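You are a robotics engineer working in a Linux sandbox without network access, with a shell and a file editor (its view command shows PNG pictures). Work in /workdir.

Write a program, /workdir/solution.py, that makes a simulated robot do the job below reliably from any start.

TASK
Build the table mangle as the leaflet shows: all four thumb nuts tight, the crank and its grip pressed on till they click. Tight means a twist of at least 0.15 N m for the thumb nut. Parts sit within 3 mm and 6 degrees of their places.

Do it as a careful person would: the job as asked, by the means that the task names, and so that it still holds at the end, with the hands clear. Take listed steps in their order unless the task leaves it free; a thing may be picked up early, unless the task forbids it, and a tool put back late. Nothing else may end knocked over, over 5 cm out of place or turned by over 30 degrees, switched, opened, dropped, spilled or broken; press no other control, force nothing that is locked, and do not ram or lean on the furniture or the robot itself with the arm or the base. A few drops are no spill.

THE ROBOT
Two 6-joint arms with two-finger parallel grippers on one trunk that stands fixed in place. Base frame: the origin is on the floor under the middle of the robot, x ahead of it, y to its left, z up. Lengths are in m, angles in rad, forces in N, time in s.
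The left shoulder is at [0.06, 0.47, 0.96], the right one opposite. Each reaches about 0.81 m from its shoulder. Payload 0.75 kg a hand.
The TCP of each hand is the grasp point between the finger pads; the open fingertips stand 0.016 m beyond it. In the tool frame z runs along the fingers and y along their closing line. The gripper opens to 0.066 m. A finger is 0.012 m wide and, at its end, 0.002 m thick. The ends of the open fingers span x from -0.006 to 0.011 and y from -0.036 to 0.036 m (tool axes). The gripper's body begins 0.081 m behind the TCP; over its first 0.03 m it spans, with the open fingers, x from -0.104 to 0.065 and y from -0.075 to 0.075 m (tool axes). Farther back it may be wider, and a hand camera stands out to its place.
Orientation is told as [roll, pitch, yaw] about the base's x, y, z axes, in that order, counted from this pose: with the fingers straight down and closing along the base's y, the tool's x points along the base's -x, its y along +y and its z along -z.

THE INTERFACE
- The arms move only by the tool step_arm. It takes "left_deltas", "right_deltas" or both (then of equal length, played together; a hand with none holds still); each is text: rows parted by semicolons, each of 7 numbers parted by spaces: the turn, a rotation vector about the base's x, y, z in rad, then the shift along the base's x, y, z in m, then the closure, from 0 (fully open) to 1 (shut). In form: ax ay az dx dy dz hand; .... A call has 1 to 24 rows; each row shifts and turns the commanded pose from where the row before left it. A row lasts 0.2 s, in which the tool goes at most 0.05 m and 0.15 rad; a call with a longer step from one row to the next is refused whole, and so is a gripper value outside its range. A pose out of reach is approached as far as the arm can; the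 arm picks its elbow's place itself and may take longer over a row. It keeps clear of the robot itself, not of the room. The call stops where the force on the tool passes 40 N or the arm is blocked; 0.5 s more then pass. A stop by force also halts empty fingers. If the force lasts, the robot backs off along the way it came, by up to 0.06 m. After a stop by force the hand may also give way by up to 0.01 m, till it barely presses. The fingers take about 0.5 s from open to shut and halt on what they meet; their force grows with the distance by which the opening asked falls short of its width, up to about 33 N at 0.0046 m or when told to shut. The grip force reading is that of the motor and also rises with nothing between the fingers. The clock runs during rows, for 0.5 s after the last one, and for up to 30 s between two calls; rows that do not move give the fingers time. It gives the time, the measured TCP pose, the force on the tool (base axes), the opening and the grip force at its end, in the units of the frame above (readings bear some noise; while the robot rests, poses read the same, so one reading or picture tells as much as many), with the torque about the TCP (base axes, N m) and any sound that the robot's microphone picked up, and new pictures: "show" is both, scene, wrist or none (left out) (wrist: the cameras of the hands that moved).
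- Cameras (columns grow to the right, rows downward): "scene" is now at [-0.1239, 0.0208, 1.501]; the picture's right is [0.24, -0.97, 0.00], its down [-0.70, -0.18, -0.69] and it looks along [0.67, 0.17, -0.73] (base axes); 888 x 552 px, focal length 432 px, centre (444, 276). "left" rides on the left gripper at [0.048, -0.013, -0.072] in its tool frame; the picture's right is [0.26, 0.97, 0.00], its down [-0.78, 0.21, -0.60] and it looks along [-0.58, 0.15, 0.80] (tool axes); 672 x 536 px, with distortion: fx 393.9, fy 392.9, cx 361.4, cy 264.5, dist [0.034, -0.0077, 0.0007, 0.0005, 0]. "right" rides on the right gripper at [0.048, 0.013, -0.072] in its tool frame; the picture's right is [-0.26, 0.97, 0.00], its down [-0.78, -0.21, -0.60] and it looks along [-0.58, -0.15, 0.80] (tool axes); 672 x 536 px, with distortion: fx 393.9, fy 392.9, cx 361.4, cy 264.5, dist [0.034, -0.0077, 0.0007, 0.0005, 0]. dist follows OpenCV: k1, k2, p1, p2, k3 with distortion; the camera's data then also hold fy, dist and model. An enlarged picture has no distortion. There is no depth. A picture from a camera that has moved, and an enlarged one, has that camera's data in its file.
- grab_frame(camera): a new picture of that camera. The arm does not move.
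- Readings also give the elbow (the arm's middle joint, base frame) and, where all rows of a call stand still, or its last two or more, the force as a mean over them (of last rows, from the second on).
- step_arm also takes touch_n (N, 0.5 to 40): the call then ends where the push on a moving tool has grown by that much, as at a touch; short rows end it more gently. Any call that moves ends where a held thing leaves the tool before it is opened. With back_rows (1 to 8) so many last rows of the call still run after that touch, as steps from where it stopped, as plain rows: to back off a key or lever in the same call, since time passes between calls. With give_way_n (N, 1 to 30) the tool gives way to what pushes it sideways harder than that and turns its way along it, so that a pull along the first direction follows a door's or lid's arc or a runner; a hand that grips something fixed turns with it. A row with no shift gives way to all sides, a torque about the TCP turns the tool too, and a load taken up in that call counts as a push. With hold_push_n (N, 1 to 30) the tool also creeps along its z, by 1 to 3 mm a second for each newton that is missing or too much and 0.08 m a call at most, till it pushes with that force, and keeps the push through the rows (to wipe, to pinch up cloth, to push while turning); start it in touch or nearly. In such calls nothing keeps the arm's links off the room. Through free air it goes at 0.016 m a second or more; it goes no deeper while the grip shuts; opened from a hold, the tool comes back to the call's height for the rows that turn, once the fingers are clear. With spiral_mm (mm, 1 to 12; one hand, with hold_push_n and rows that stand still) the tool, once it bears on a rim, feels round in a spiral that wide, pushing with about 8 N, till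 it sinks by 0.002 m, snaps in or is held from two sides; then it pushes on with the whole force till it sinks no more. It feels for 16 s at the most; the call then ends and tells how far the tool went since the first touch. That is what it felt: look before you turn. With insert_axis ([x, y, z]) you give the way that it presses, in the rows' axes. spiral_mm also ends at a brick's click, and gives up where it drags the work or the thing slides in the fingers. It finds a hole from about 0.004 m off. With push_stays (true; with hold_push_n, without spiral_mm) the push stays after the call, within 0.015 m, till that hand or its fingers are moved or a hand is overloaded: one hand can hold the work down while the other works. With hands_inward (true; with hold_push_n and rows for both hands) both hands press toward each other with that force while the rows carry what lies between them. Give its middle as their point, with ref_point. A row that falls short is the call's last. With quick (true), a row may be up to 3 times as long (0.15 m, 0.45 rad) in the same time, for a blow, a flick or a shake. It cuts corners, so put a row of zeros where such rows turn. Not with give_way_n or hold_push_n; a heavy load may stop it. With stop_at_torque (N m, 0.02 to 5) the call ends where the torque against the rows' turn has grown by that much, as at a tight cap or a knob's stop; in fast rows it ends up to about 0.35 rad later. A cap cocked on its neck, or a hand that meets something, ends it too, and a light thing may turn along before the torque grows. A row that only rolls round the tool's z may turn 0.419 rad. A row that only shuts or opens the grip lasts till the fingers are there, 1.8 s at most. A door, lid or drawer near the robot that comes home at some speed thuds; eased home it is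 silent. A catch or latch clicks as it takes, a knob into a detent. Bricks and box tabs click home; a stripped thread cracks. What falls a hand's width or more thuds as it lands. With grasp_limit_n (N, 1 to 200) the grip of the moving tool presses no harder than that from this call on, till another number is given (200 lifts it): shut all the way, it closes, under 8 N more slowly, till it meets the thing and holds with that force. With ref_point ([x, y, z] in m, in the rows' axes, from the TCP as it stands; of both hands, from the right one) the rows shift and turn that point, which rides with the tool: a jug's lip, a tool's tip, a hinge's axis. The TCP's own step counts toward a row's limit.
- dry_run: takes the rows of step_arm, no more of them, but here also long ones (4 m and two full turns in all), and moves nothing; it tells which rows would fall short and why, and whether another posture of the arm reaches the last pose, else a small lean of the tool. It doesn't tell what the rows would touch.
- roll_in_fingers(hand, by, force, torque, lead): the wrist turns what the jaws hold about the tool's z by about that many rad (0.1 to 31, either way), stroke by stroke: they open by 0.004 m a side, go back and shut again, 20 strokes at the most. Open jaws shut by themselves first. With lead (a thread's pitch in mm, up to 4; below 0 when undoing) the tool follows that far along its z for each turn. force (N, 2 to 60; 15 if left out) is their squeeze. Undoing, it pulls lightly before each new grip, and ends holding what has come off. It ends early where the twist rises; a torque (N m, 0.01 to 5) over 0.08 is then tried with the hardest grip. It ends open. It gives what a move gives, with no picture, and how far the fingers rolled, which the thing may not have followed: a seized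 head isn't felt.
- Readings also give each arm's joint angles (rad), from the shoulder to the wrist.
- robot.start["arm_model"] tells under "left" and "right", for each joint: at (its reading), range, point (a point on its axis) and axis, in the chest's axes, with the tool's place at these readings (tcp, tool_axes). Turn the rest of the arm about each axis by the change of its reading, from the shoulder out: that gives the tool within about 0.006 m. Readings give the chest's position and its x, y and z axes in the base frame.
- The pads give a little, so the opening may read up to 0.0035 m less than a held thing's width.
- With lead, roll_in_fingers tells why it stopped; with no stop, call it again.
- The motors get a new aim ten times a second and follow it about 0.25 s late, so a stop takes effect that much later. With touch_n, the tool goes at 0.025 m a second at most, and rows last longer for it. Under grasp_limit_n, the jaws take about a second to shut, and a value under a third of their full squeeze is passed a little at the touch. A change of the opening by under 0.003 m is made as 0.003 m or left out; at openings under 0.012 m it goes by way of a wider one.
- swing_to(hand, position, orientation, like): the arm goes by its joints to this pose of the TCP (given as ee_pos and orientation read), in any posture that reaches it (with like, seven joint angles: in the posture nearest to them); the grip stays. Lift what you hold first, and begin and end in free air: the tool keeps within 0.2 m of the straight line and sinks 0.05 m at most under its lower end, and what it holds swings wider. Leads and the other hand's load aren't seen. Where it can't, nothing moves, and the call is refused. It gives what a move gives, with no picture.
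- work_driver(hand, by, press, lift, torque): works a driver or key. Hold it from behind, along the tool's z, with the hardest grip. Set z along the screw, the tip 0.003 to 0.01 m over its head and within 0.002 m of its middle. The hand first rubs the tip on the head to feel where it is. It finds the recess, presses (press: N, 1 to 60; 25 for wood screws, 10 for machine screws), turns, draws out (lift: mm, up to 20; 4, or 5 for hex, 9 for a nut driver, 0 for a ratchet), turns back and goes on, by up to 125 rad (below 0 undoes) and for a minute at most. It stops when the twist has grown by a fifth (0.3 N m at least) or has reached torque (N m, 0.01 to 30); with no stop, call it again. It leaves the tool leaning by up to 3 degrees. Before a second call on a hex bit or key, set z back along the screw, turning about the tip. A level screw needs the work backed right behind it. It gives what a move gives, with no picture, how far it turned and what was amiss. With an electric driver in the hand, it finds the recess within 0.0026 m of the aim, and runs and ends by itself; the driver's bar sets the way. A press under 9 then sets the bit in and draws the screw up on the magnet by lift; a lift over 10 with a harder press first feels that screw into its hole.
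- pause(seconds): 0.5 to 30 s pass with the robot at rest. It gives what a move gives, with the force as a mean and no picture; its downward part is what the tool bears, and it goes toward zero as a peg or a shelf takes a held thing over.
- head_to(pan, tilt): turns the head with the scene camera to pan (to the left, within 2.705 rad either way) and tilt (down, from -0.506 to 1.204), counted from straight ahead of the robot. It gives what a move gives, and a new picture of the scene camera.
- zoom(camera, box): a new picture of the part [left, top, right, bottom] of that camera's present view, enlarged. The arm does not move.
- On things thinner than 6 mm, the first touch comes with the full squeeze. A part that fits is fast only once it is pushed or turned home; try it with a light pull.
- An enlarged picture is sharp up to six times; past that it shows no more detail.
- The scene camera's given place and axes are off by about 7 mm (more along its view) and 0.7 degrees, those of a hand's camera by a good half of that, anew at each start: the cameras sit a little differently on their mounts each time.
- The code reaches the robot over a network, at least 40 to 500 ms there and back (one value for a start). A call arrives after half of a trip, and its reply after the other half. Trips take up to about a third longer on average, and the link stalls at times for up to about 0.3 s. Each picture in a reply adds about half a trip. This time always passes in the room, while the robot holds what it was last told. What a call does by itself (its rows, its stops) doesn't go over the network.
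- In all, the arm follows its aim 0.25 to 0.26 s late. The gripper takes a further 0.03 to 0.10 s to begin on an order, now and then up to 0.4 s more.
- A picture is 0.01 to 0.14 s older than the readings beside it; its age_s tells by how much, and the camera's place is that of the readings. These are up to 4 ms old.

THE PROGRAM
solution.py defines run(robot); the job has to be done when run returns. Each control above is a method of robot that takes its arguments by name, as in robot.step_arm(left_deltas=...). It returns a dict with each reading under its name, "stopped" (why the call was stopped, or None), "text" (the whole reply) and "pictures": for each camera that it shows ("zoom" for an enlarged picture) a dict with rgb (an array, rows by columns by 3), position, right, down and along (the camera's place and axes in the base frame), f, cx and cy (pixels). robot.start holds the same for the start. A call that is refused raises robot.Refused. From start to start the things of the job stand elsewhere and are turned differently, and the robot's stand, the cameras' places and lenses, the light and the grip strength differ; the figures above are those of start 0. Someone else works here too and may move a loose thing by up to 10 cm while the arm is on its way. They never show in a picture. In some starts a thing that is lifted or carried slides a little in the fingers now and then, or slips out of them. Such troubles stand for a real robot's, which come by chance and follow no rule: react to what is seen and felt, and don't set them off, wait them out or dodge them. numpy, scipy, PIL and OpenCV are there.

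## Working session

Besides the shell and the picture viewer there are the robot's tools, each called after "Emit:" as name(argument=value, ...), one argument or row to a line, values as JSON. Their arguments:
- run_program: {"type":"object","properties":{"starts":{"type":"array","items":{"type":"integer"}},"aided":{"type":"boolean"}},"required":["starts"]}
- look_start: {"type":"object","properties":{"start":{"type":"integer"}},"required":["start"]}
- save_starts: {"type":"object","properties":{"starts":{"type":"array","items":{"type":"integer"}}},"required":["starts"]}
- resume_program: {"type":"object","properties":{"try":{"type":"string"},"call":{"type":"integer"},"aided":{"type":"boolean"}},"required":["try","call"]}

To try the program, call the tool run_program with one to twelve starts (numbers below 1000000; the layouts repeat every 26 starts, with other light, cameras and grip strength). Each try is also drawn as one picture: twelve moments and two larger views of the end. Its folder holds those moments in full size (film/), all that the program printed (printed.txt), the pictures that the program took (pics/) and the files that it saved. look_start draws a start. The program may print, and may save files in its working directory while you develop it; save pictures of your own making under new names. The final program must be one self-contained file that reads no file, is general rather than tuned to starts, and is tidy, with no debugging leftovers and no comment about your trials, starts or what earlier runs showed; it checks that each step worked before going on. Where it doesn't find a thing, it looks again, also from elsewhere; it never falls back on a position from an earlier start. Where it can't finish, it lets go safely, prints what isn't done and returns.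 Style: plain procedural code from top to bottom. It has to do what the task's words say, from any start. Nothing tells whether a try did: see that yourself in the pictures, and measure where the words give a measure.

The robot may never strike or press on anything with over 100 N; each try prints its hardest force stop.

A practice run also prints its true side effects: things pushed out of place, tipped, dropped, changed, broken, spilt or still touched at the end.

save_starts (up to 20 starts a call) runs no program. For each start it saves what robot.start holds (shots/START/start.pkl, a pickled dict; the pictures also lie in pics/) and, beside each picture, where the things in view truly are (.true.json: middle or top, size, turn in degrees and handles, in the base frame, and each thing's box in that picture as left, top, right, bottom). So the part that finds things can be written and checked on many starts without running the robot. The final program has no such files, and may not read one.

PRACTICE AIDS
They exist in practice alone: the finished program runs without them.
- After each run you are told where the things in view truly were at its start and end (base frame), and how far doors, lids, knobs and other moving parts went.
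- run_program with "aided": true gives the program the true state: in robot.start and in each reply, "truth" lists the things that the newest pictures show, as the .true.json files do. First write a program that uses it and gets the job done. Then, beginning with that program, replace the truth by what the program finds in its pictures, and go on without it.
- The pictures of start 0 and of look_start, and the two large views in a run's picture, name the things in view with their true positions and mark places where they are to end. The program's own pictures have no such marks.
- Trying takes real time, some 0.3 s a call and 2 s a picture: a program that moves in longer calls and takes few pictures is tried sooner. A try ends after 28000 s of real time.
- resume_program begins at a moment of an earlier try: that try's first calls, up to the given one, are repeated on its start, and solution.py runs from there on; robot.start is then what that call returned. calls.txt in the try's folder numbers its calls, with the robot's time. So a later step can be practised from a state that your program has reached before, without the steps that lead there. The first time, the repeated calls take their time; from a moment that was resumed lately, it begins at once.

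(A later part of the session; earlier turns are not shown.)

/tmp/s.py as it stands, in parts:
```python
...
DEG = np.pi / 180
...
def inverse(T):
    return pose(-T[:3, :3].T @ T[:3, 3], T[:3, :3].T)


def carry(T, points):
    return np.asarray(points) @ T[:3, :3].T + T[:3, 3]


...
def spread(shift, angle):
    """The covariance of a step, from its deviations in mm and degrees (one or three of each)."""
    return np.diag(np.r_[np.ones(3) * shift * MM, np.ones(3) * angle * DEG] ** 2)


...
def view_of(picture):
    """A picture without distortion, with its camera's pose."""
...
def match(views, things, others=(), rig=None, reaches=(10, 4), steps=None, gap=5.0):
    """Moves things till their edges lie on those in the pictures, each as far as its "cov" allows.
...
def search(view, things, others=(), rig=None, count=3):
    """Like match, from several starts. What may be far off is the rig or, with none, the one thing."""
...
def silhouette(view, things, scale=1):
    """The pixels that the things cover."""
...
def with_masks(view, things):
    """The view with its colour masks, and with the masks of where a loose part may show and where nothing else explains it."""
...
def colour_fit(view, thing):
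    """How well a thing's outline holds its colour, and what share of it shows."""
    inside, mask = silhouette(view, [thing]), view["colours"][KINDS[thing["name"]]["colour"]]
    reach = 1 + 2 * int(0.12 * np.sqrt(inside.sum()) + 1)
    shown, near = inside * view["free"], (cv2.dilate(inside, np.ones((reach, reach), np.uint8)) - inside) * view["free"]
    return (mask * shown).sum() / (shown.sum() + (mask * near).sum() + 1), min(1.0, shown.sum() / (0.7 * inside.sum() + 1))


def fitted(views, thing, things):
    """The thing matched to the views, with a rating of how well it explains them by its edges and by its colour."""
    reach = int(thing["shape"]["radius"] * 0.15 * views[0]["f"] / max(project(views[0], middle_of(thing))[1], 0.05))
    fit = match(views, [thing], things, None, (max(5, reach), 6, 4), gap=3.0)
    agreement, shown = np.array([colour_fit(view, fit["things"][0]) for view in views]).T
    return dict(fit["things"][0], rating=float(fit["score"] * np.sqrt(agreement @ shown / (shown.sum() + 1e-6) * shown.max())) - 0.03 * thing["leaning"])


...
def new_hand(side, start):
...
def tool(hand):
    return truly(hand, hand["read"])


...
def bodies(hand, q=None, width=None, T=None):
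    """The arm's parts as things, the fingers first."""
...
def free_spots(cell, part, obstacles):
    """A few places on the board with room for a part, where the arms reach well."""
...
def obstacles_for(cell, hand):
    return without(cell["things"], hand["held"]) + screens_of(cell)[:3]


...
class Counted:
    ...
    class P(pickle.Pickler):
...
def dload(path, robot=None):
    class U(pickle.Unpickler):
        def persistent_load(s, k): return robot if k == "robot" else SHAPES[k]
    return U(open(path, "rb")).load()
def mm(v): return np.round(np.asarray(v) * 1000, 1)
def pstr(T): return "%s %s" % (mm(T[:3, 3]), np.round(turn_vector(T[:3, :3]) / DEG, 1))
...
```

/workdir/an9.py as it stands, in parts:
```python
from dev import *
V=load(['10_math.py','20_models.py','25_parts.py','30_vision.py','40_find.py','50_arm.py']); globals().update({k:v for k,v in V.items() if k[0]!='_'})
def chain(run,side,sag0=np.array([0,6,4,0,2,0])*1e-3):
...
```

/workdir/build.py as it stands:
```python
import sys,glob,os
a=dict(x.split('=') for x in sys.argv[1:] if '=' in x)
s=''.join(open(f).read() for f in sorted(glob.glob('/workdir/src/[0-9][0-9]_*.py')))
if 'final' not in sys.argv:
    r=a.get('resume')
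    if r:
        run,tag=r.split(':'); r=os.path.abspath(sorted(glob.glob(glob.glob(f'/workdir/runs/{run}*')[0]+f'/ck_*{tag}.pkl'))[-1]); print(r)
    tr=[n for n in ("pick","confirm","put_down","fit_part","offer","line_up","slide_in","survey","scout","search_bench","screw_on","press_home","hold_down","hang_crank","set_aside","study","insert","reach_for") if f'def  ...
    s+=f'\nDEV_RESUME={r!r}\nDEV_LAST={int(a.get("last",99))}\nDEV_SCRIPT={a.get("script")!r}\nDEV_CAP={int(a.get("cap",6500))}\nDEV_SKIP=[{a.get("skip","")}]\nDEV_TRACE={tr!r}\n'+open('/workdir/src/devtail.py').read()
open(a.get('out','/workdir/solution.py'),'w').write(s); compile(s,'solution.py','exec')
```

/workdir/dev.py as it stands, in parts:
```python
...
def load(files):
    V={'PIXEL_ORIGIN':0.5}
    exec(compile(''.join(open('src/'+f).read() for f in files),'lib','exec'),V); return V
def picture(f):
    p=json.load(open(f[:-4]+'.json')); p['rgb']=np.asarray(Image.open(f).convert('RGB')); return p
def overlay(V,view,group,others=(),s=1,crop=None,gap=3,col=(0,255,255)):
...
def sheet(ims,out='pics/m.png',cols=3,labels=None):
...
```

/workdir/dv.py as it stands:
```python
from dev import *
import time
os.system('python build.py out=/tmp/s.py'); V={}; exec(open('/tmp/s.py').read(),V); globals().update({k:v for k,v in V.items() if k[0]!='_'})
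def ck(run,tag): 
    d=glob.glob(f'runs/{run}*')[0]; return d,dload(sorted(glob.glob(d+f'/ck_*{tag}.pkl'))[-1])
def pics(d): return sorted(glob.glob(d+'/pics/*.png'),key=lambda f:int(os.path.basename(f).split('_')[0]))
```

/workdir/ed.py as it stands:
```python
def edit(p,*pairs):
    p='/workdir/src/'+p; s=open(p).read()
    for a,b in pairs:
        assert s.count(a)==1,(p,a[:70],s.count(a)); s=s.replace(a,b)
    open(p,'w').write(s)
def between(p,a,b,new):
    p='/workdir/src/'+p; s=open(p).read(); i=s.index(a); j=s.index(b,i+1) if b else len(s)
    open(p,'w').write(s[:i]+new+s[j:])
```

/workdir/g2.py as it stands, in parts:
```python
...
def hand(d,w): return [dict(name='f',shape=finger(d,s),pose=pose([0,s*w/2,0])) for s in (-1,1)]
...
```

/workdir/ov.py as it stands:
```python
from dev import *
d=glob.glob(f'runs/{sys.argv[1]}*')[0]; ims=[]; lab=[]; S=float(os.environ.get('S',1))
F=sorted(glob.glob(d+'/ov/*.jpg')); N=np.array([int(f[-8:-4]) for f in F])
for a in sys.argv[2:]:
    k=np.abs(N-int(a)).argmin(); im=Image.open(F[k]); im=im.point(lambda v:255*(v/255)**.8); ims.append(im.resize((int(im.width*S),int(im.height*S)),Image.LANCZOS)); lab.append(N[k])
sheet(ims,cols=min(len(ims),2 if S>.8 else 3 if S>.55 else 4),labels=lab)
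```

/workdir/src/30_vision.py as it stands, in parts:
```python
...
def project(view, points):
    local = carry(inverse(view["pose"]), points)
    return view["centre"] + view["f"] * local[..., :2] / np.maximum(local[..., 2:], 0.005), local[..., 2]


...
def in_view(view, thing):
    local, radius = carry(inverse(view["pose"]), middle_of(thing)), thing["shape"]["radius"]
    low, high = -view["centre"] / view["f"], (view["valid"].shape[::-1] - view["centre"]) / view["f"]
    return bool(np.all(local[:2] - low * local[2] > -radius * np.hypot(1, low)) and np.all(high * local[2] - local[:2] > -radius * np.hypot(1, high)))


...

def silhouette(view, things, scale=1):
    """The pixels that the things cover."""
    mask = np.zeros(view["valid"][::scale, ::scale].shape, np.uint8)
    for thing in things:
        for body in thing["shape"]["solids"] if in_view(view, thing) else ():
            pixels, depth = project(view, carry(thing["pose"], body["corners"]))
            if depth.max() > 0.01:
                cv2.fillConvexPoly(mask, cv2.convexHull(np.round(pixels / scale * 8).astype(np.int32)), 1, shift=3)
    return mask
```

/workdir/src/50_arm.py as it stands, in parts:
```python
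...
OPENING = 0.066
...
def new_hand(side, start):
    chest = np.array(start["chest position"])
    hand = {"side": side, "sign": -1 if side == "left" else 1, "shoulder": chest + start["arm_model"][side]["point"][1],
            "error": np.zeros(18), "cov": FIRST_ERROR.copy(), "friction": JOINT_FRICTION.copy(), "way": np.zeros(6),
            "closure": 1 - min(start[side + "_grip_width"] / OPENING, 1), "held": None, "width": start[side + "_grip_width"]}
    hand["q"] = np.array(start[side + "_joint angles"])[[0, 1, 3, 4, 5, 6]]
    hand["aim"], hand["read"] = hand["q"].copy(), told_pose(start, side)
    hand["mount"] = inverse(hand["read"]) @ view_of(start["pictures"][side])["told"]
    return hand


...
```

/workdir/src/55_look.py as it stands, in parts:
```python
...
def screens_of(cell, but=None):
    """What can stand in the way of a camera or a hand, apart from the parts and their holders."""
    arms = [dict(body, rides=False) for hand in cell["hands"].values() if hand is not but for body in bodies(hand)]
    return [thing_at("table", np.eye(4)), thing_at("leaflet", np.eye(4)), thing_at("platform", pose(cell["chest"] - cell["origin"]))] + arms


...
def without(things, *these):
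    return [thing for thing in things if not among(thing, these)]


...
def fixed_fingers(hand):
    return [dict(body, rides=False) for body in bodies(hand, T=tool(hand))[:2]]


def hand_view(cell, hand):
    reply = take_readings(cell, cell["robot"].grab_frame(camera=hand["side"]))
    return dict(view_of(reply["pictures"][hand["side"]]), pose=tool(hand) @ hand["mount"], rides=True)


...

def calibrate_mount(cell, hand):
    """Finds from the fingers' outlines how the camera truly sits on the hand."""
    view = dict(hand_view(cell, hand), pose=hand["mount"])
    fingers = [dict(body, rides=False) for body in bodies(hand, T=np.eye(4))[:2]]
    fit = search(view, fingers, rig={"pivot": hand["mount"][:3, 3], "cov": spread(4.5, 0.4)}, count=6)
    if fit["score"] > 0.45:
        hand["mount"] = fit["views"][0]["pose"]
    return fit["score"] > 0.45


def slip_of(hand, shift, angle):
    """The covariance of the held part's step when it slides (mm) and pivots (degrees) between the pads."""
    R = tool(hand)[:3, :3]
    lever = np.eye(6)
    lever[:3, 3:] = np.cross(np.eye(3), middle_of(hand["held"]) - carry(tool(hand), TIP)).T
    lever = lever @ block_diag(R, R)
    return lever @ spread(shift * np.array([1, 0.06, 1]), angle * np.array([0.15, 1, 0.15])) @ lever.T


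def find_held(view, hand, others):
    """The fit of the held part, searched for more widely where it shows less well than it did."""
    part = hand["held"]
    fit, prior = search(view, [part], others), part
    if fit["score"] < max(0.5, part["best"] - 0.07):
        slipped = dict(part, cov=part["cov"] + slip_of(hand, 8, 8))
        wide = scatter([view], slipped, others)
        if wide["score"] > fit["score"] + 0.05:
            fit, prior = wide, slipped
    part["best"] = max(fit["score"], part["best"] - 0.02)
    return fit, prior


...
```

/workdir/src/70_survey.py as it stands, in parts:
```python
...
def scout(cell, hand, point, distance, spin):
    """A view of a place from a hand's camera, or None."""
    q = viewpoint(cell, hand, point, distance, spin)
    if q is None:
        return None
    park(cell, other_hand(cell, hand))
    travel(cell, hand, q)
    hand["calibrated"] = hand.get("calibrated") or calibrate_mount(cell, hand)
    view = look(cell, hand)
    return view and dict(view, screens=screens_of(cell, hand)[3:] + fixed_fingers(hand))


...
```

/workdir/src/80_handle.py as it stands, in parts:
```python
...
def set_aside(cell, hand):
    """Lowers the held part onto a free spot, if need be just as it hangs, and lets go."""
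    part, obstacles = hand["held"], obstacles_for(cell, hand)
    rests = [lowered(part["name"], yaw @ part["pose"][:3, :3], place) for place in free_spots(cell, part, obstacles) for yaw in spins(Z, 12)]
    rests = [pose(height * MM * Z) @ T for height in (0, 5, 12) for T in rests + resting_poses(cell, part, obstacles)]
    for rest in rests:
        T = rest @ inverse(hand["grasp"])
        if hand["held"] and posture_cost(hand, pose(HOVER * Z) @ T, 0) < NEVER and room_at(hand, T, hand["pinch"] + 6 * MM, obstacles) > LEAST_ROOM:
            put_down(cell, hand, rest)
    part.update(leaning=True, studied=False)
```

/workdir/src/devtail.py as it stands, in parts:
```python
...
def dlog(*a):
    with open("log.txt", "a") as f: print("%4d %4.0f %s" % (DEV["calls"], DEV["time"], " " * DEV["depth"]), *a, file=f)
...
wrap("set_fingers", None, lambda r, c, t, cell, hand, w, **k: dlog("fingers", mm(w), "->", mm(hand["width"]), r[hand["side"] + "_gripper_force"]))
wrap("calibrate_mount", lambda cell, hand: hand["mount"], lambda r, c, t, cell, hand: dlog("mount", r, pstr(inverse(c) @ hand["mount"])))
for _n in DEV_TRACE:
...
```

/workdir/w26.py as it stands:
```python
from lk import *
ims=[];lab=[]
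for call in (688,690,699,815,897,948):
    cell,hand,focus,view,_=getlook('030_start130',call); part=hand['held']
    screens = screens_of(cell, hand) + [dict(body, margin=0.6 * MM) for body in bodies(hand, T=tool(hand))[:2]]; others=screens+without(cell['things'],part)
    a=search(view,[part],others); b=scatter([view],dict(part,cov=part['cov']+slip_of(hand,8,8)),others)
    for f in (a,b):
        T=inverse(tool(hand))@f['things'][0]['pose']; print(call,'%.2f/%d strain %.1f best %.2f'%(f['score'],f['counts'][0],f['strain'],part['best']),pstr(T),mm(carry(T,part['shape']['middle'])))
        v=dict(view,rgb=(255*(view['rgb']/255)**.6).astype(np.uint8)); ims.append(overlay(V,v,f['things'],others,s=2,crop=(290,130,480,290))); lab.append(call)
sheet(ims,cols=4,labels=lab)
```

View /workdir/pics/m.png

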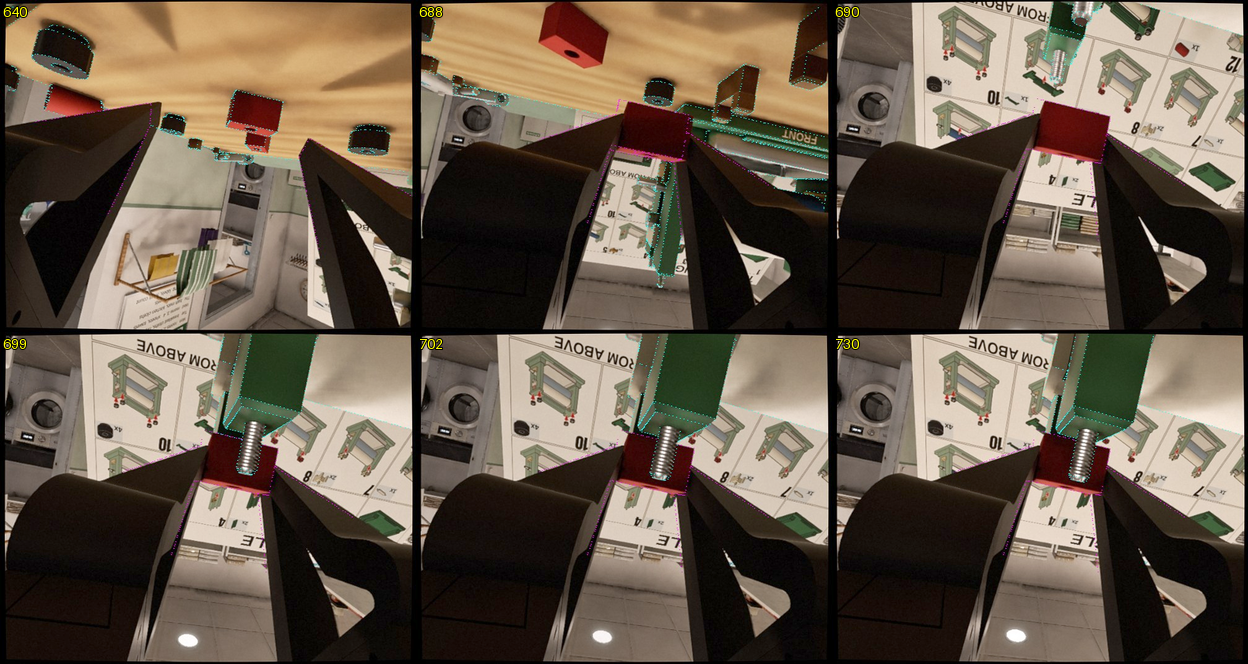

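```bash
cd /workdir && ls runs/030_start130/pics | grep -v json | sort -n | awk -F_ '$1>680 && $1<705' | tr '\n' ' '; ls runs/030_start130/lk | awk -F. '$1>680 && $1<705'| tr '\n' ' '; sed -n '686,692p' runs/030_start130/calls.txt | cut -c1-100; ls runs/030_start130/pics | grep -v json | sort -n | head -8| tr '\n' ' '
```

```text
681_left.png 686_left.png 690_left.png 698_right.png 701_right.png 0684.pkl 0688.pkl 0690.pkl 0692.pkl 0694.pkl 0699.pkl 0702.pkl 686 1022.4 s step_arm
687 1025.3 s step_arm
688 1025.4 s grab_frame
689 1029.9 s step_arm
690 1030.0 s grab_frame
691 1032.5 s step_arm
692 1032.6 s grab_frame
000_left.png 000_right.png 000_scene.png 005_scene.png 006_zoom.png 007_zoom.png 008_zoom.png 011_right.png 
```

```bash
cd /workdir && grep -c "grab_frame\|zoom" runs/030_start130/calls.txt; ls runs/030_start130/pics | grep -vc json; ls runs/030_start130/pics | grep -v json | sort -n | head -24 | tr '\n' ' '; echo; grep "grab_frame\|zoom" runs/030_start130/calls.txt | head -21 | awk '{printf "%s ",$1}'; ls runs/030_start130/pics | grep -v json | sort -n | tail -2
```

```text
300
303
000_left.png 000_right.png 000_scene.png 005_scene.png 006_zoom.png 007_zoom.png 008_zoom.png 011_right.png 012_right.png 014_right.png 019_right.png 023_left.png 024_left.png 027_left.png 031_left.png 039_right.png 040_zoom.png 043_right.png 044_zoom.png 053_right.png 054_zoom.png 060_right.png 061_zoom.png 064_right.png 
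4 5 6 7 9 10 12 15 18 19 21 24 30 31 34 35 42 43 48 49 51 1006_left.png
1008_left.png
```

```bash
cd /workdir && cat > lk.py <<'EOF'
from dv import *
def picmap(d):
    C=[int(l.split()[0]) for l in open(d+'/calls.txt') if 'grab_frame' in l or 'zoom' in l or 'head_to' in l]
    return dict(zip(C,[f for f in pics(d) if not os.path.basename(f).startswith('000_')]))
def getlook(run,call):
    """cell/hand/focus before the look that ended at this call, and its hand view"""
    d=glob.glob(f'runs/{run}*')[0]; L=sorted(glob.glob(d+'/lk/*.pkl')); N=np.array([int(f[-8:-4]) for f in L]); k=np.nonzero(N<=call)[0][-1]
    s=dload(L[k]); P=picmap(d); hand=s['hand']
    view=dict(view_of(picture(P[N[k]])),pose=tool(hand)@hand['mount'],rides=True); zs=[]
    for n in (N[k]+1,N[k]-1):
        z=P.get(n); zv=None
        if z and 'zoom' in z: zv=view_of(picture(z)); zv['pose']=s['cell']['scene']['fix']@zv['told']
        zs.append(zv)
    return s['cell'],hand,s['focus'],view,zs
EOF
python w26.py
```

```text
688 0.55/107 strain 0.3 best 0.60 [10.7  0.  20.2] [163.5  -0.5 -75.3] [ 4.   0.  14.5]
688 0.67/54 strain 0.6 best 0.60 [10.6 -0.1 22.8] [-158.8    0.4   84.6] [ 3.3 -0.  17.9]
690 0.51/108 strain 0.9 best 0.58 [10.9  0.1 20.3] [162.9  -0.2 -75.8] [ 4.2  0.1 14.6]
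690 0.65/56 strain 1.4 best 0.58 [13.8  0.3 15.3] [159.    0.7 -83.7] [ 6.5  0.2 10.4]
699 0.55/50 strain 0.0 best 0.61 [13.7  0.3 15.5] [159.4   1.6 -83.2] [ 6.5  0.2 10.4]
699 0.55/50 strain 0.0 best 0.61 [13.7  0.4 15.6] [159.5   1.8 -83. ] [ 6.5  0.3 10.5]
815 0.54/52 strain 0.0 best 0.55 [13.1  0.6 16.4] [-159.9   -3.6   81.1] [ 6.   0.5 11.2]
815 0.55/52 strain 0.0 best 0.55 [13.1  0.6 16.4] [-159.8   -3.6   81.2] [ 6.   0.5 11.2]
897 0.55/52 strain 0.0 best 0.55 [12.7  0.8 16.7] [-160.    -4.3   80.4] [ 5.6  0.7 11.5]
897 0.61/60 strain 4.7 best 0.55 [1.  1.1 4.6] [-158.1   -4.    84.1] [-6.3  1.  -0.3]
948 0.59/78 strain 0.1 best 0.61 [ 5.   1.2 -2.3] [156.4   1.9 -88.7] [-2.5  1.1 -6.8]
948 0.65/73 strain 0.3 best 0.61 [2.8 1.4 0.8] [155.3   2.2 -90.8] [-4.9  1.2 -3.5]
```

View /workdir/pics/m.png

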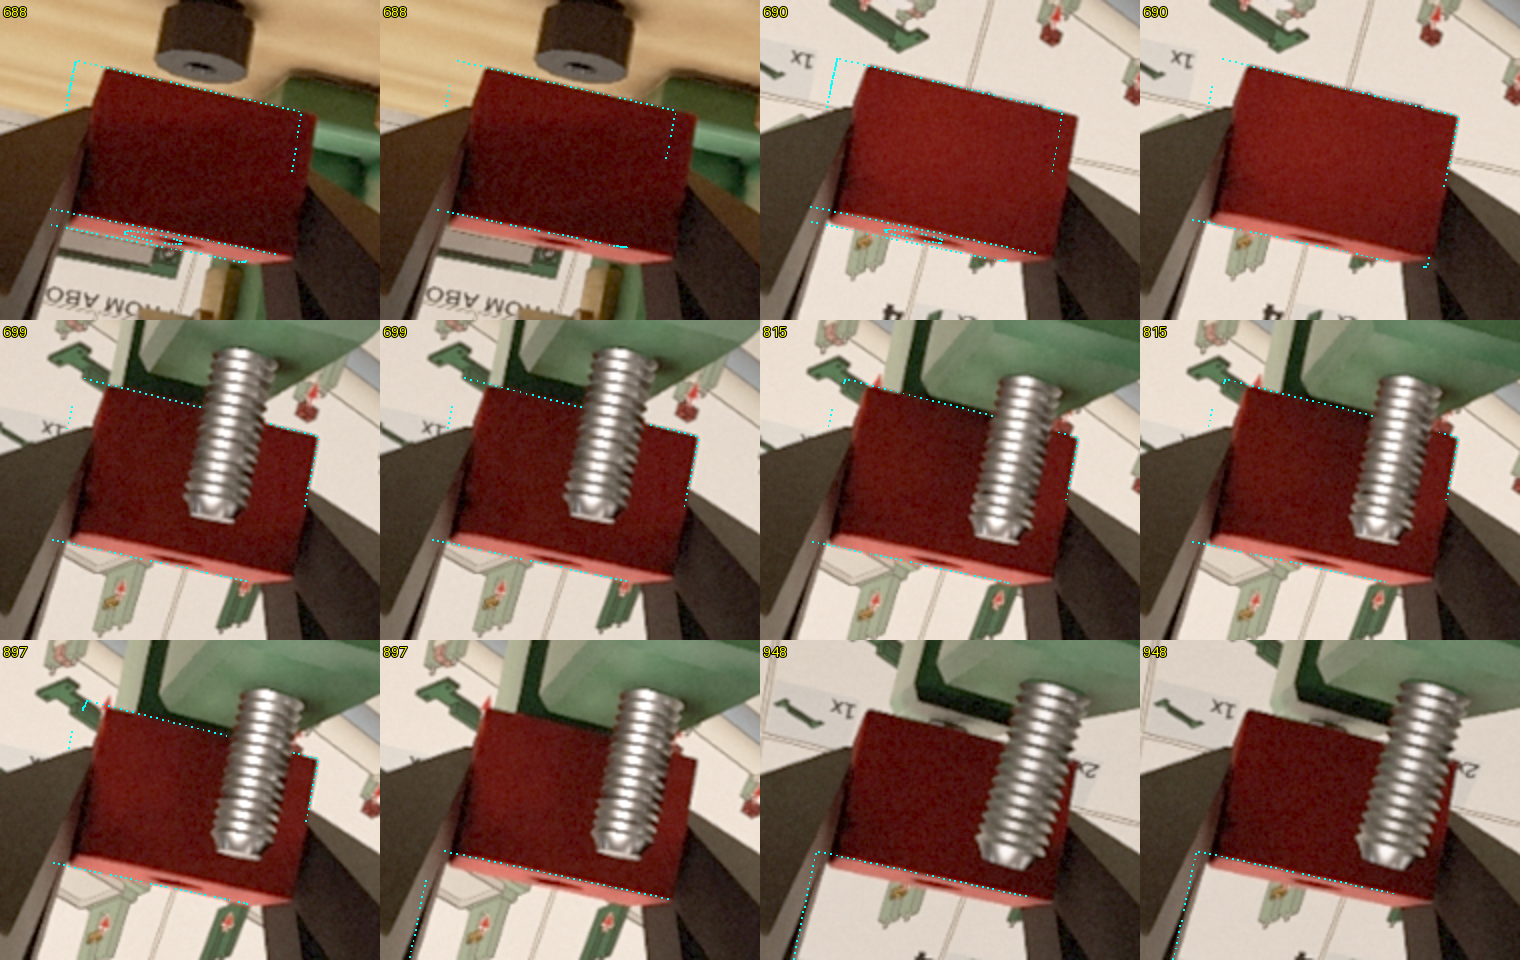

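```bash
cd /workdir && grep -h " mount " runs/030*/log.txt runs/029*/log.txt runs/02[5-8]*/log.txt | cut -c1-90; cat > w27.py <<'EOF'
from lk import *
ims=[];lab=[]
for call in (19,170,210,640,688,690):
    cell,hand,focus,view,_=getlook('030_start130',call)
    f=bodies(hand,T=tool(hand))[:2]; print(call,hand['side'],mm(hand['width']),pstr(hand['mount']))
    v=dict(view,rgb=(255*(view['rgb']/255)**.5).astype(np.uint8)); ims.append(overlay(V,v,f,[hand['held']] if hand['held'] else [],s=1.4,crop=(200,120,560,400))); lab.append(call)
sheet(ims,cols=3,labels=lab)
EOF
python w27.py
```

```text
   9   42   mount True [ 1.9 -3.8 -7.8] [ 0.3 -0.1  0.2]
  18   63   mount True [ 0.8 -0.1 -2. ] [-0.2  0.2 -0.1]
   9   39   mount True [ 4.8 -1.5 -0.8] [ 0.   0.2 -0. ]
  18   61   mount True [-1.5 -3.5 -6.7] [-0.  -0.6  0.9]
   9   46   mount True [-0.   2.  -2.8] [-0.2 -0.3  0.4]
  17   68   mount True [ 1.5 -1.4  0.5] [-0.   0.1 -0.6]
  10   45   mount True [ 1.3 -1.4 -8.6] [-0.1 -0.2 -0.1]
  19   69   mount True [-1.3  1.1  4.8] [-0.2  0.   0.1]
   9   45   mount True [ 1.9 -3.8 -7.7] [ 0.3 -0.1  0.2]
  18   66   mount True [ 0.8 -0.1 -2. ] [-0.2  0.2 -0.1]
   9   48   mount True [ 0.1 -3.1  2.4] [-0.2 -0.3 -0.3]
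  17   68   mount True [0.9 1.3 4.2] [-0.3  0.3 -0.1]
   9   47   mount True [-3.3 -2.6  0. ] [-0.  -0.  -0.2]
  17   69   mount True [-2.4 -0.5  1. ] [ 0.  -0.2  0.1]
   9   46   mount True [ 3.1 -1.6  4.7] [ 0.3 -0.1  0.1]
  18   67   mount True [ 2.1 -0.9  3.9] [ 0.2  0.3 -0.3]
19 left 65.9 [ 52.  -14.8 -73.7] [-31.1 -24.4  73.5]
170 left 2.3 [ 52.  -14.8 -73.7] [-31.1 -24.4  73.5]
210 left 30.0 [ 52.  -14.8 -73.7] [-31.1 -24.4  73.5]
640 left 65.9 [ 52.  -14.8 -73.7] [-31.1 -24.4  73.5]
688 left 25.7 [ 52.  -14.8 -73.7] [-31.1 -24.4  73.5]
690 left 25.7 [ 52.  -14.8 -73.7] [-31.1 -24.4  73.5]
```

View /workdir/pics/m.png

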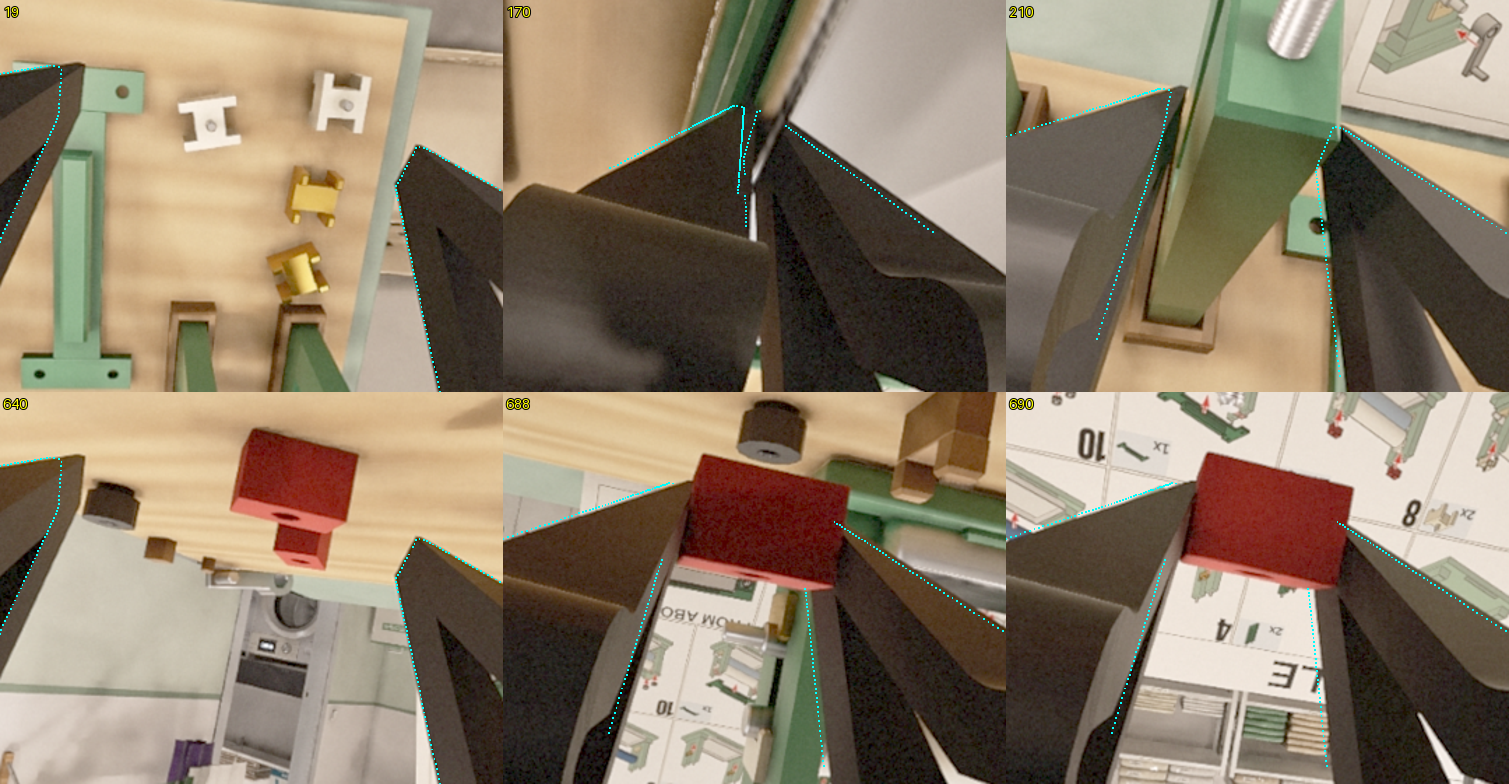

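```bash
cd /workdir && cat > w28.py <<'EOF'
from lk import *
st=pickle.load(open(glob.glob('shots/*/start.pkl')[0],'rb')); H={s:new_hand(s,st) for s in ('left','right')}
ims=[];lab=[]; seen=set()
for d in sorted(glob.glob('runs/0[123]*'))[::-1]:
    s=d.split('start')[1]
    if not os.path.exists(d+'/log.txt') or ' mount ' not in open(d+'/log.txt').read() or s in seen: continue
    seen.add(s)
    for side in ('right','left'):
        F=[f for f in pics(d) if side in f and '000_' not in f]
        if not F: continue
        h=H[side]; view=dict(view_of(picture(F[0])),pose=h['mount'],rides=True); fingers=[dict(b,rides=False) for b in bodies(h,T=np.eye(4),width=.0659)[:2]]
        rig={'pivot':h['mount'][:3,3],'cov':spread(4.5,.4)}; a=search(view,fingers,rig=rig,count=6)
        inside=silhouette(view,fingers)>0; g=view['rgb'].max(2); 
        level=np.uint8(0.55*np.median(g[~inside])); bright=dict(view,rgb=np.maximum(g,level)[...,None].repeat(3,2),smooth={})
        b0=search(bright,fingers,rig=rig,count=6); b=match([view],fingers,rig=rig,reaches=(4,4),steps=b0['steps'])
        print(s,side,level,np.percentile(g[inside],[50,90]),*['%.2f %s %s|'%(f['score'],mm((inverse(h['mount'])@f['views'][0]['pose'])[:3,3]),f['steps'][0,3:]/DEG) for f in (a,b0,b)])
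        v=dict(b['views'][0],rgb=(255*(view['rgb']/255)**.6).astype(np.uint8)); ims.append(overlay(V,v,fingers,[],s=.8,crop=(170,120,570,400))); lab.append(s+side[0])
sheet(ims,cols=6,labels=lab)
EOF
python w28.py
```

```text
152 right 55 [10. 96.] 0.87 [ 2.1 -1.5 -8.4] [ 0.2 -0.1  0. ]| 0.75 [ 2.  -1.2 -9. ] [ 0.1 -0.1  0. ]| 0.87 [ 2.1 -1.5 -8.4] [ 0.2 -0.1  0. ]|
152 left 80 [ 18. 123.] 0.87 [-1.8  0.8  4.9] [-0.2 -0.2  0.2]| 0.75 [-1.7  1.1  4.3] [-0.2 -0.2  0.2]| 0.87 [-1.8  0.8  4.9] [-0.2 -0.2  0.2]|
137 right 66 [ 16. 105.] 0.86 [ 0.1  1.7 -2.6] [-0.  -0.1  0.5]| 0.75 [ 0.1  2.  -3.1] [-0.  -0.1  0.5]| 0.86 [ 0.1  1.7 -2.6] [ 0.  -0.1  0.5]|
137 left 80 [ 16. 134.] 0.87 [ 1.3 -1.3  0.8] [ 0.2  0.  -0.5]| 0.76 [ 1.4 -0.9 -0.1] [ 0.2 -0.  -0.5]| 0.87 [ 1.3 -1.3  0.8] [ 0.2 -0.  -0.5]|
130 right 62 [17. 98.] 0.88 [ 4.4 -1.5 -0.8] [-0.2 -0.1 -0.2]| 0.78 [ 4.4 -1.4 -1.2] [-0.2 -0.1 -0.1]| 0.88 [ 4.4 -1.5 -0.8] [-0.2 -0.1 -0.2]|
130 left 61 [ 14. 147.] 0.72 [-1.5 -2.9 -2.9] [-0.1 -0.   1.2]| 0.81 [-4.5 -0.9 -9.9] [0.1 0.  0.2]| 0.89 [-4.5 -1.1 -9.3] [0.1 0.  0.2]|
105 right 57 [ 15. 102.] 0.78 [ 2.7 -4.  -7.7] [-0.1  0.3  0.1]| 0.58 [ 2.4 -3.8 -8.2] [-0.1  0.3 -0. ]| 0.78 [ 2.7 -4.  -7.7] [-0.1  0.3  0.1]|
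105 left 75 [ 16. 115.] 0.90 [ 0.3 -0.5 -2.2] [-0.2 -0.  -0.3]| 0.82 [ 0.4 -0.3 -2.6] [-0.1 -0.  -0.2]| 0.90 [ 0.3 -0.5 -2.2] [-0.2 -0.  -0.3]|
127 right 57 [15. 89.] 0.87 [ 2.6 -2.2  4.8] [-0.   0.4  0.1]| 0.74 [ 2.5 -2.   4.5] [-0.1  0.4  0.1]| 0.87 [ 2.6 -2.2  4.8] [-0.   0.4  0.1]|
127 left 54 [ 12. 119.] 0.89 [ 1.7 -0.5  4.4] [-0.   0.3 -0.4]| 0.84 [ 1.8 -0.3  4. ] [ 0.   0.3 -0.4]| 0.89 [ 1.7 -0.5  4.4] [-0.   0.3 -0.4]|
116 right 63 [ 19. 113.] 0.89 [-2.4 -2.9 -0.1] [ 0.1 -0.  -0.1]| 0.75 [-2.3 -2.6 -0.6] [ 0.2 -0.  -0. ]| 0.88 [-2.4 -2.9 -0.1] [ 0.1 -0.  -0.1]|
116 left 70 [ 14. 108.] 0.87 [-2.7 -0.7  0.7] [0.2 0.  0.2]| 0.76 [-2.7 -0.4  0.1] [ 0.1 -0.   0.2]| 0.87 [-2.7 -0.7  0.7] [0.1 0.  0.2]|
107 right 57 [11. 86.] 0.86 [ 0.8 -3.2  2.8] [ 0.4 -0.1 -0. ]| 0.70 [ 0.8 -2.9  2.3] [ 0.3 -0.1  0. ]| 0.87 [ 0.8 -3.2  2.8] [ 0.4 -0.1  0. ]|
107 left 67 [ 13. 104.] 0.87 [0.8 0.9 4. ] [-0.3 -0.1 -0.2]| 0.73 [1.  1.2 3.5] [-0.2 -0.1 -0.1]| 0.87 [0.8 0.9 4. ] [-0.3 -0.1 -0.2]|
4 right 74 [ 25. 120.] 0.84 [ 1.6 -0.3  0.4] [-0.2  0.1  0.3]| 0.70 [ 1.7 -0.1 -0.1] [-0.2  0.1  0.3]| 0.85 [ 1.6 -0.3  0.4] [-0.2  0.1  0.3]|
4 left 72 [ 17. 172.] 0.88 [ 1.8 -1.3 -9.2] [-0.1 -0.2 -0.1]| 0.79 [ 1.9 -1.  -9.9] [-0.1 -0.2 -0. ]| 0.88 [ 1.8 -1.3 -9.2] [-0.1 -0.2 -0.1]|
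2 right 89 [ 31. 152.] 0.87 [ 0. -0.  6.] [-0.   0.2 -0.3]| 0.72 [0.1 0.3 5.5] [-0.   0.2 -0.3]| 0.87 [ 0. -0.  6.] [-0.   0.2 -0.3]|
2 left 76 [ 20. 136.] 0.89 [ 0.5 -2.7  4.4] [ 0.2  0.3 -0.1]| 0.80 [ 0.5 -2.5  3.9] [ 0.2  0.3 -0.1]| 0.89 [ 0.5 -2.7  4.4] [ 0.2  0.4 -0.1]|
1 right 63 [ 16. 115.] 0.76 [-0.2  1.3  1.2] [-0.  -0.2  0.2]| 0.57 [-0.4  1.8  0.7] [-0.2 -0.   0.2]| 0.76 [-0.2  1.3  1.2] [-0.  -0.2  0.2]|
1 left 70 [ 17. 167.] 0.87 [3.4 1.9 0.7] [-0.3  0.2 -0.3]| 0.77 [3.6 2.1 0.3] [-0.3  0.2 -0.3]| 0.87 [3.4 1.9 0.7] [-0.3  0.2 -0.3]|
```

```bash
cd /workdir && python - <<'EOF'
from ed import *
between('55_look.py','def calibrate_mount','def slip_of','''def calibrate_mount(cell, hand):
    """Finds from the fingers' outlines how the camera truly sits on the hand. Edges within the dark fingers are hidden for the search."""
    view = dict(hand_view(cell, hand), pose=hand["mount"])
    fingers = [dict(body, rides=False) for body in bodies(hand, T=np.eye(4))[:2]]
    rig, light = {"pivot": hand["mount"][:3, 3], "cov": spread(4.5, 0.4)}, view["rgb"].max(2, keepdims=True)
    outlines = dict(view, rgb=np.maximum(light, np.uint8(0.55 * np.median(light[silhouette(view, fingers) == 0]))).repeat(3, 2), smooth={})
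    for seen in (view, outlines):
        fit = match([view], fingers, (), rig, (4, 4), search(seen, fingers, (), rig, count=6)["steps"])
        if fit["score"] > hand["mount score"]:
            hand.update({"mount": fit["views"][0]["pose"], "mount score": fit["score"]})


''')
edit('50_arm.py',('''"held": None, "width": start[side + "_grip_width"]}''','''"held": None, "width": start[side + "_grip_width"], "mount score": 0.45}'''))
edit('70_survey.py',('''    hand["calibrated"] = hand.get("calibrated") or calibrate_mount(cell, hand)
''','''    if hand["mount score"] < 0.8 and hand["width"] > 0.9 * OPENING:
        calibrate_mount(cell, hand)
'''))
edit('devtail.py',('dlog("mount", r,','dlog("mount", "%.2f" % hand["mount score"],'))
EOF
cat > w29.py <<'EOF'
from lk import *
cell,hand,focus,view,_=getlook('030_start130',640); part=focus[0]
c2,h2,_,_,_=getlook('030_start130',647)
class R:  # replay
    pass
V['hand_view']=lambda cell,hand: view
v=V['look'].__closure__ and None
screens = screens_of(cell, hand) + fixed_fingers(hand)
v=V['look'](cell,hand,[part]); others=without(cell['things'],part)+screens
m=with_masks(v,others); print(colour_fit(m,part),fitted([m],part,others)['rating'])
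for t in others:
    s=silhouette(v,[t]).mean()
    if s>.05: print(t['name'],round(s,2))
sheet([Image.fromarray(v['rgb']),Image.fromarray((m['free']*255).astype(np.uint8)).convert('RGB'),Image.fromarray((m['colours']['red']*255).astype(np.uint8)).convert('RGB')])
d,c=ck('030_start130','end'); cell=c['cell']; hand=cell['hands']['left']; part=hand['held']; print(pstr(inverse(hand['grasp'])), hand['pinch'])
ob=obstacles_for(cell,hand); print([mm(p) for p in free_spots(cell,part,ob)])
EOF
mkdir -p /tmp/o && python w29.py; rm -rf ov lk log.txt
```

```text
(np.float32(0.0), np.float64(0.0)) 0.0
board 0.28
table 0.41
leaflet 0.15
platform 0.52
left finger 0.09
right finger 0.21
[-4.4  1.2  3.2] [-156.7   -1.9   88.1] 0.027800000000000002
[array([-205., -155.,    0.]), array([-165., -155.,    0.]), array([-205., -195.,    0.]), array([-205.,  -35.,    0.]), array([-165., -295.,    0.])]
```

```bash
cd /workdir && grep -n "silhouette(" src/[0-9]*.py | grep -v "def " | cut -c1-140 && python - <<'EOF'
from ed import *
between('30_vision.py','def silhouette',None,'''def silhouette(view, things):
    """The pixels that the things cover. Edges that pass behind the camera are cut off before it."""
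    mask, near = np.zeros(view["valid"].shape, np.uint8), 0.01
    for thing in things:
        for body in thing["shape"]["solids"] if in_view(view, thing) else ():
            corners, ends = carry(thing["pose"], body["corners"]), carry(thing["pose"], body["edges"][:, :2])
            depth = project(view, ends)[1] - near
            cut = depth[:, 0] * depth[:, 1] < 0
            (a, b), (p, q) = ends[cut].transpose(1, 0, 2), depth[cut].T
            points = np.vstack([corners[project(view, corners)[1] > near], a + (b - a) * (p / (p - q))[:, None]])
            if len(points):
                cv2.fillConvexPoly(mask, cv2.convexHull(np.round(project(view, points)[0] * 8).astype(np.int32)), 1, shift=3)
    return mask
''')
edit('55_look.py',('''        if wide["score"] > fit["score"] + 0.05:
            fit, prior = wide, slipped''','''        if wide["score"] > fit["score"] + 0.08 and evidence(wide) > evidence(fit) + 8:
            fit, prior = wide, slipped'''),
('''def find_held(''','''def evidence(fit):
    """How many more edge points of a fit found an edge than would by chance."""
    return fit["counts"].sum() * (fit["score"] - 0.25)


def find_held('''))
edit('80_handle.py',('for height in (0, 5, 12) for T','for height in (0, 5, 12, 25) for T'))
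EOF
python w29.py; rm -rf ov lk log.txt; S=.5 python ov.py 030_start152 763 764 788 789 812 813 841 842 969 970 775 778
```

```text
src/40_find.py:18:    bare = warm & (silhouette(view, things[:1]) > silhouette(view, [t for t in things[1:] if t["name"] != "table"]))
src/40_find.py:44:        inside = cv2.erode(silhouette(view, [thing_at(name, np.eye(4))]), np.ones((5, 5), np.uint8))
src/40_find.py:105:    free = view["valid"] > silhouette(view, [t for t in solid_things if t["name"] not in ("holders", "leaflet", "drip pan
src/40_find.py:106:    unexplained = silhouette(view, [zone, dict(zone, pose=spot(0, 0, 28))]) * view["valid"] > cv2.dilate(silhouette(view,
src/40_find.py:113:    inside, mask = silhouette(view, [thing]), view["colours"][KINDS[thing["name"]]["colour"]]
src/55_look.py:59:    outlines = dict(view, rgb=np.maximum(light, np.uint8(0.55 * np.median(light[silhouette(view, fingers) == 0]))).repeat(
(np.float32(0.9445893), 1.0) 0.7582854027421869
board 0.4
table 0.41
leaflet 0.15
left finger 0.09
right finger 0.21
[-4.4  1.2  3.2] [-156.7   -1.9   88.1] 0.027800000000000002
[array([-205., -155.,    0.]), array([-165., -155.,    0.]), array([-205., -195.,    0.]), array([-205.,  -35.,    0.]), array([-165., -295.,    0.])]
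```

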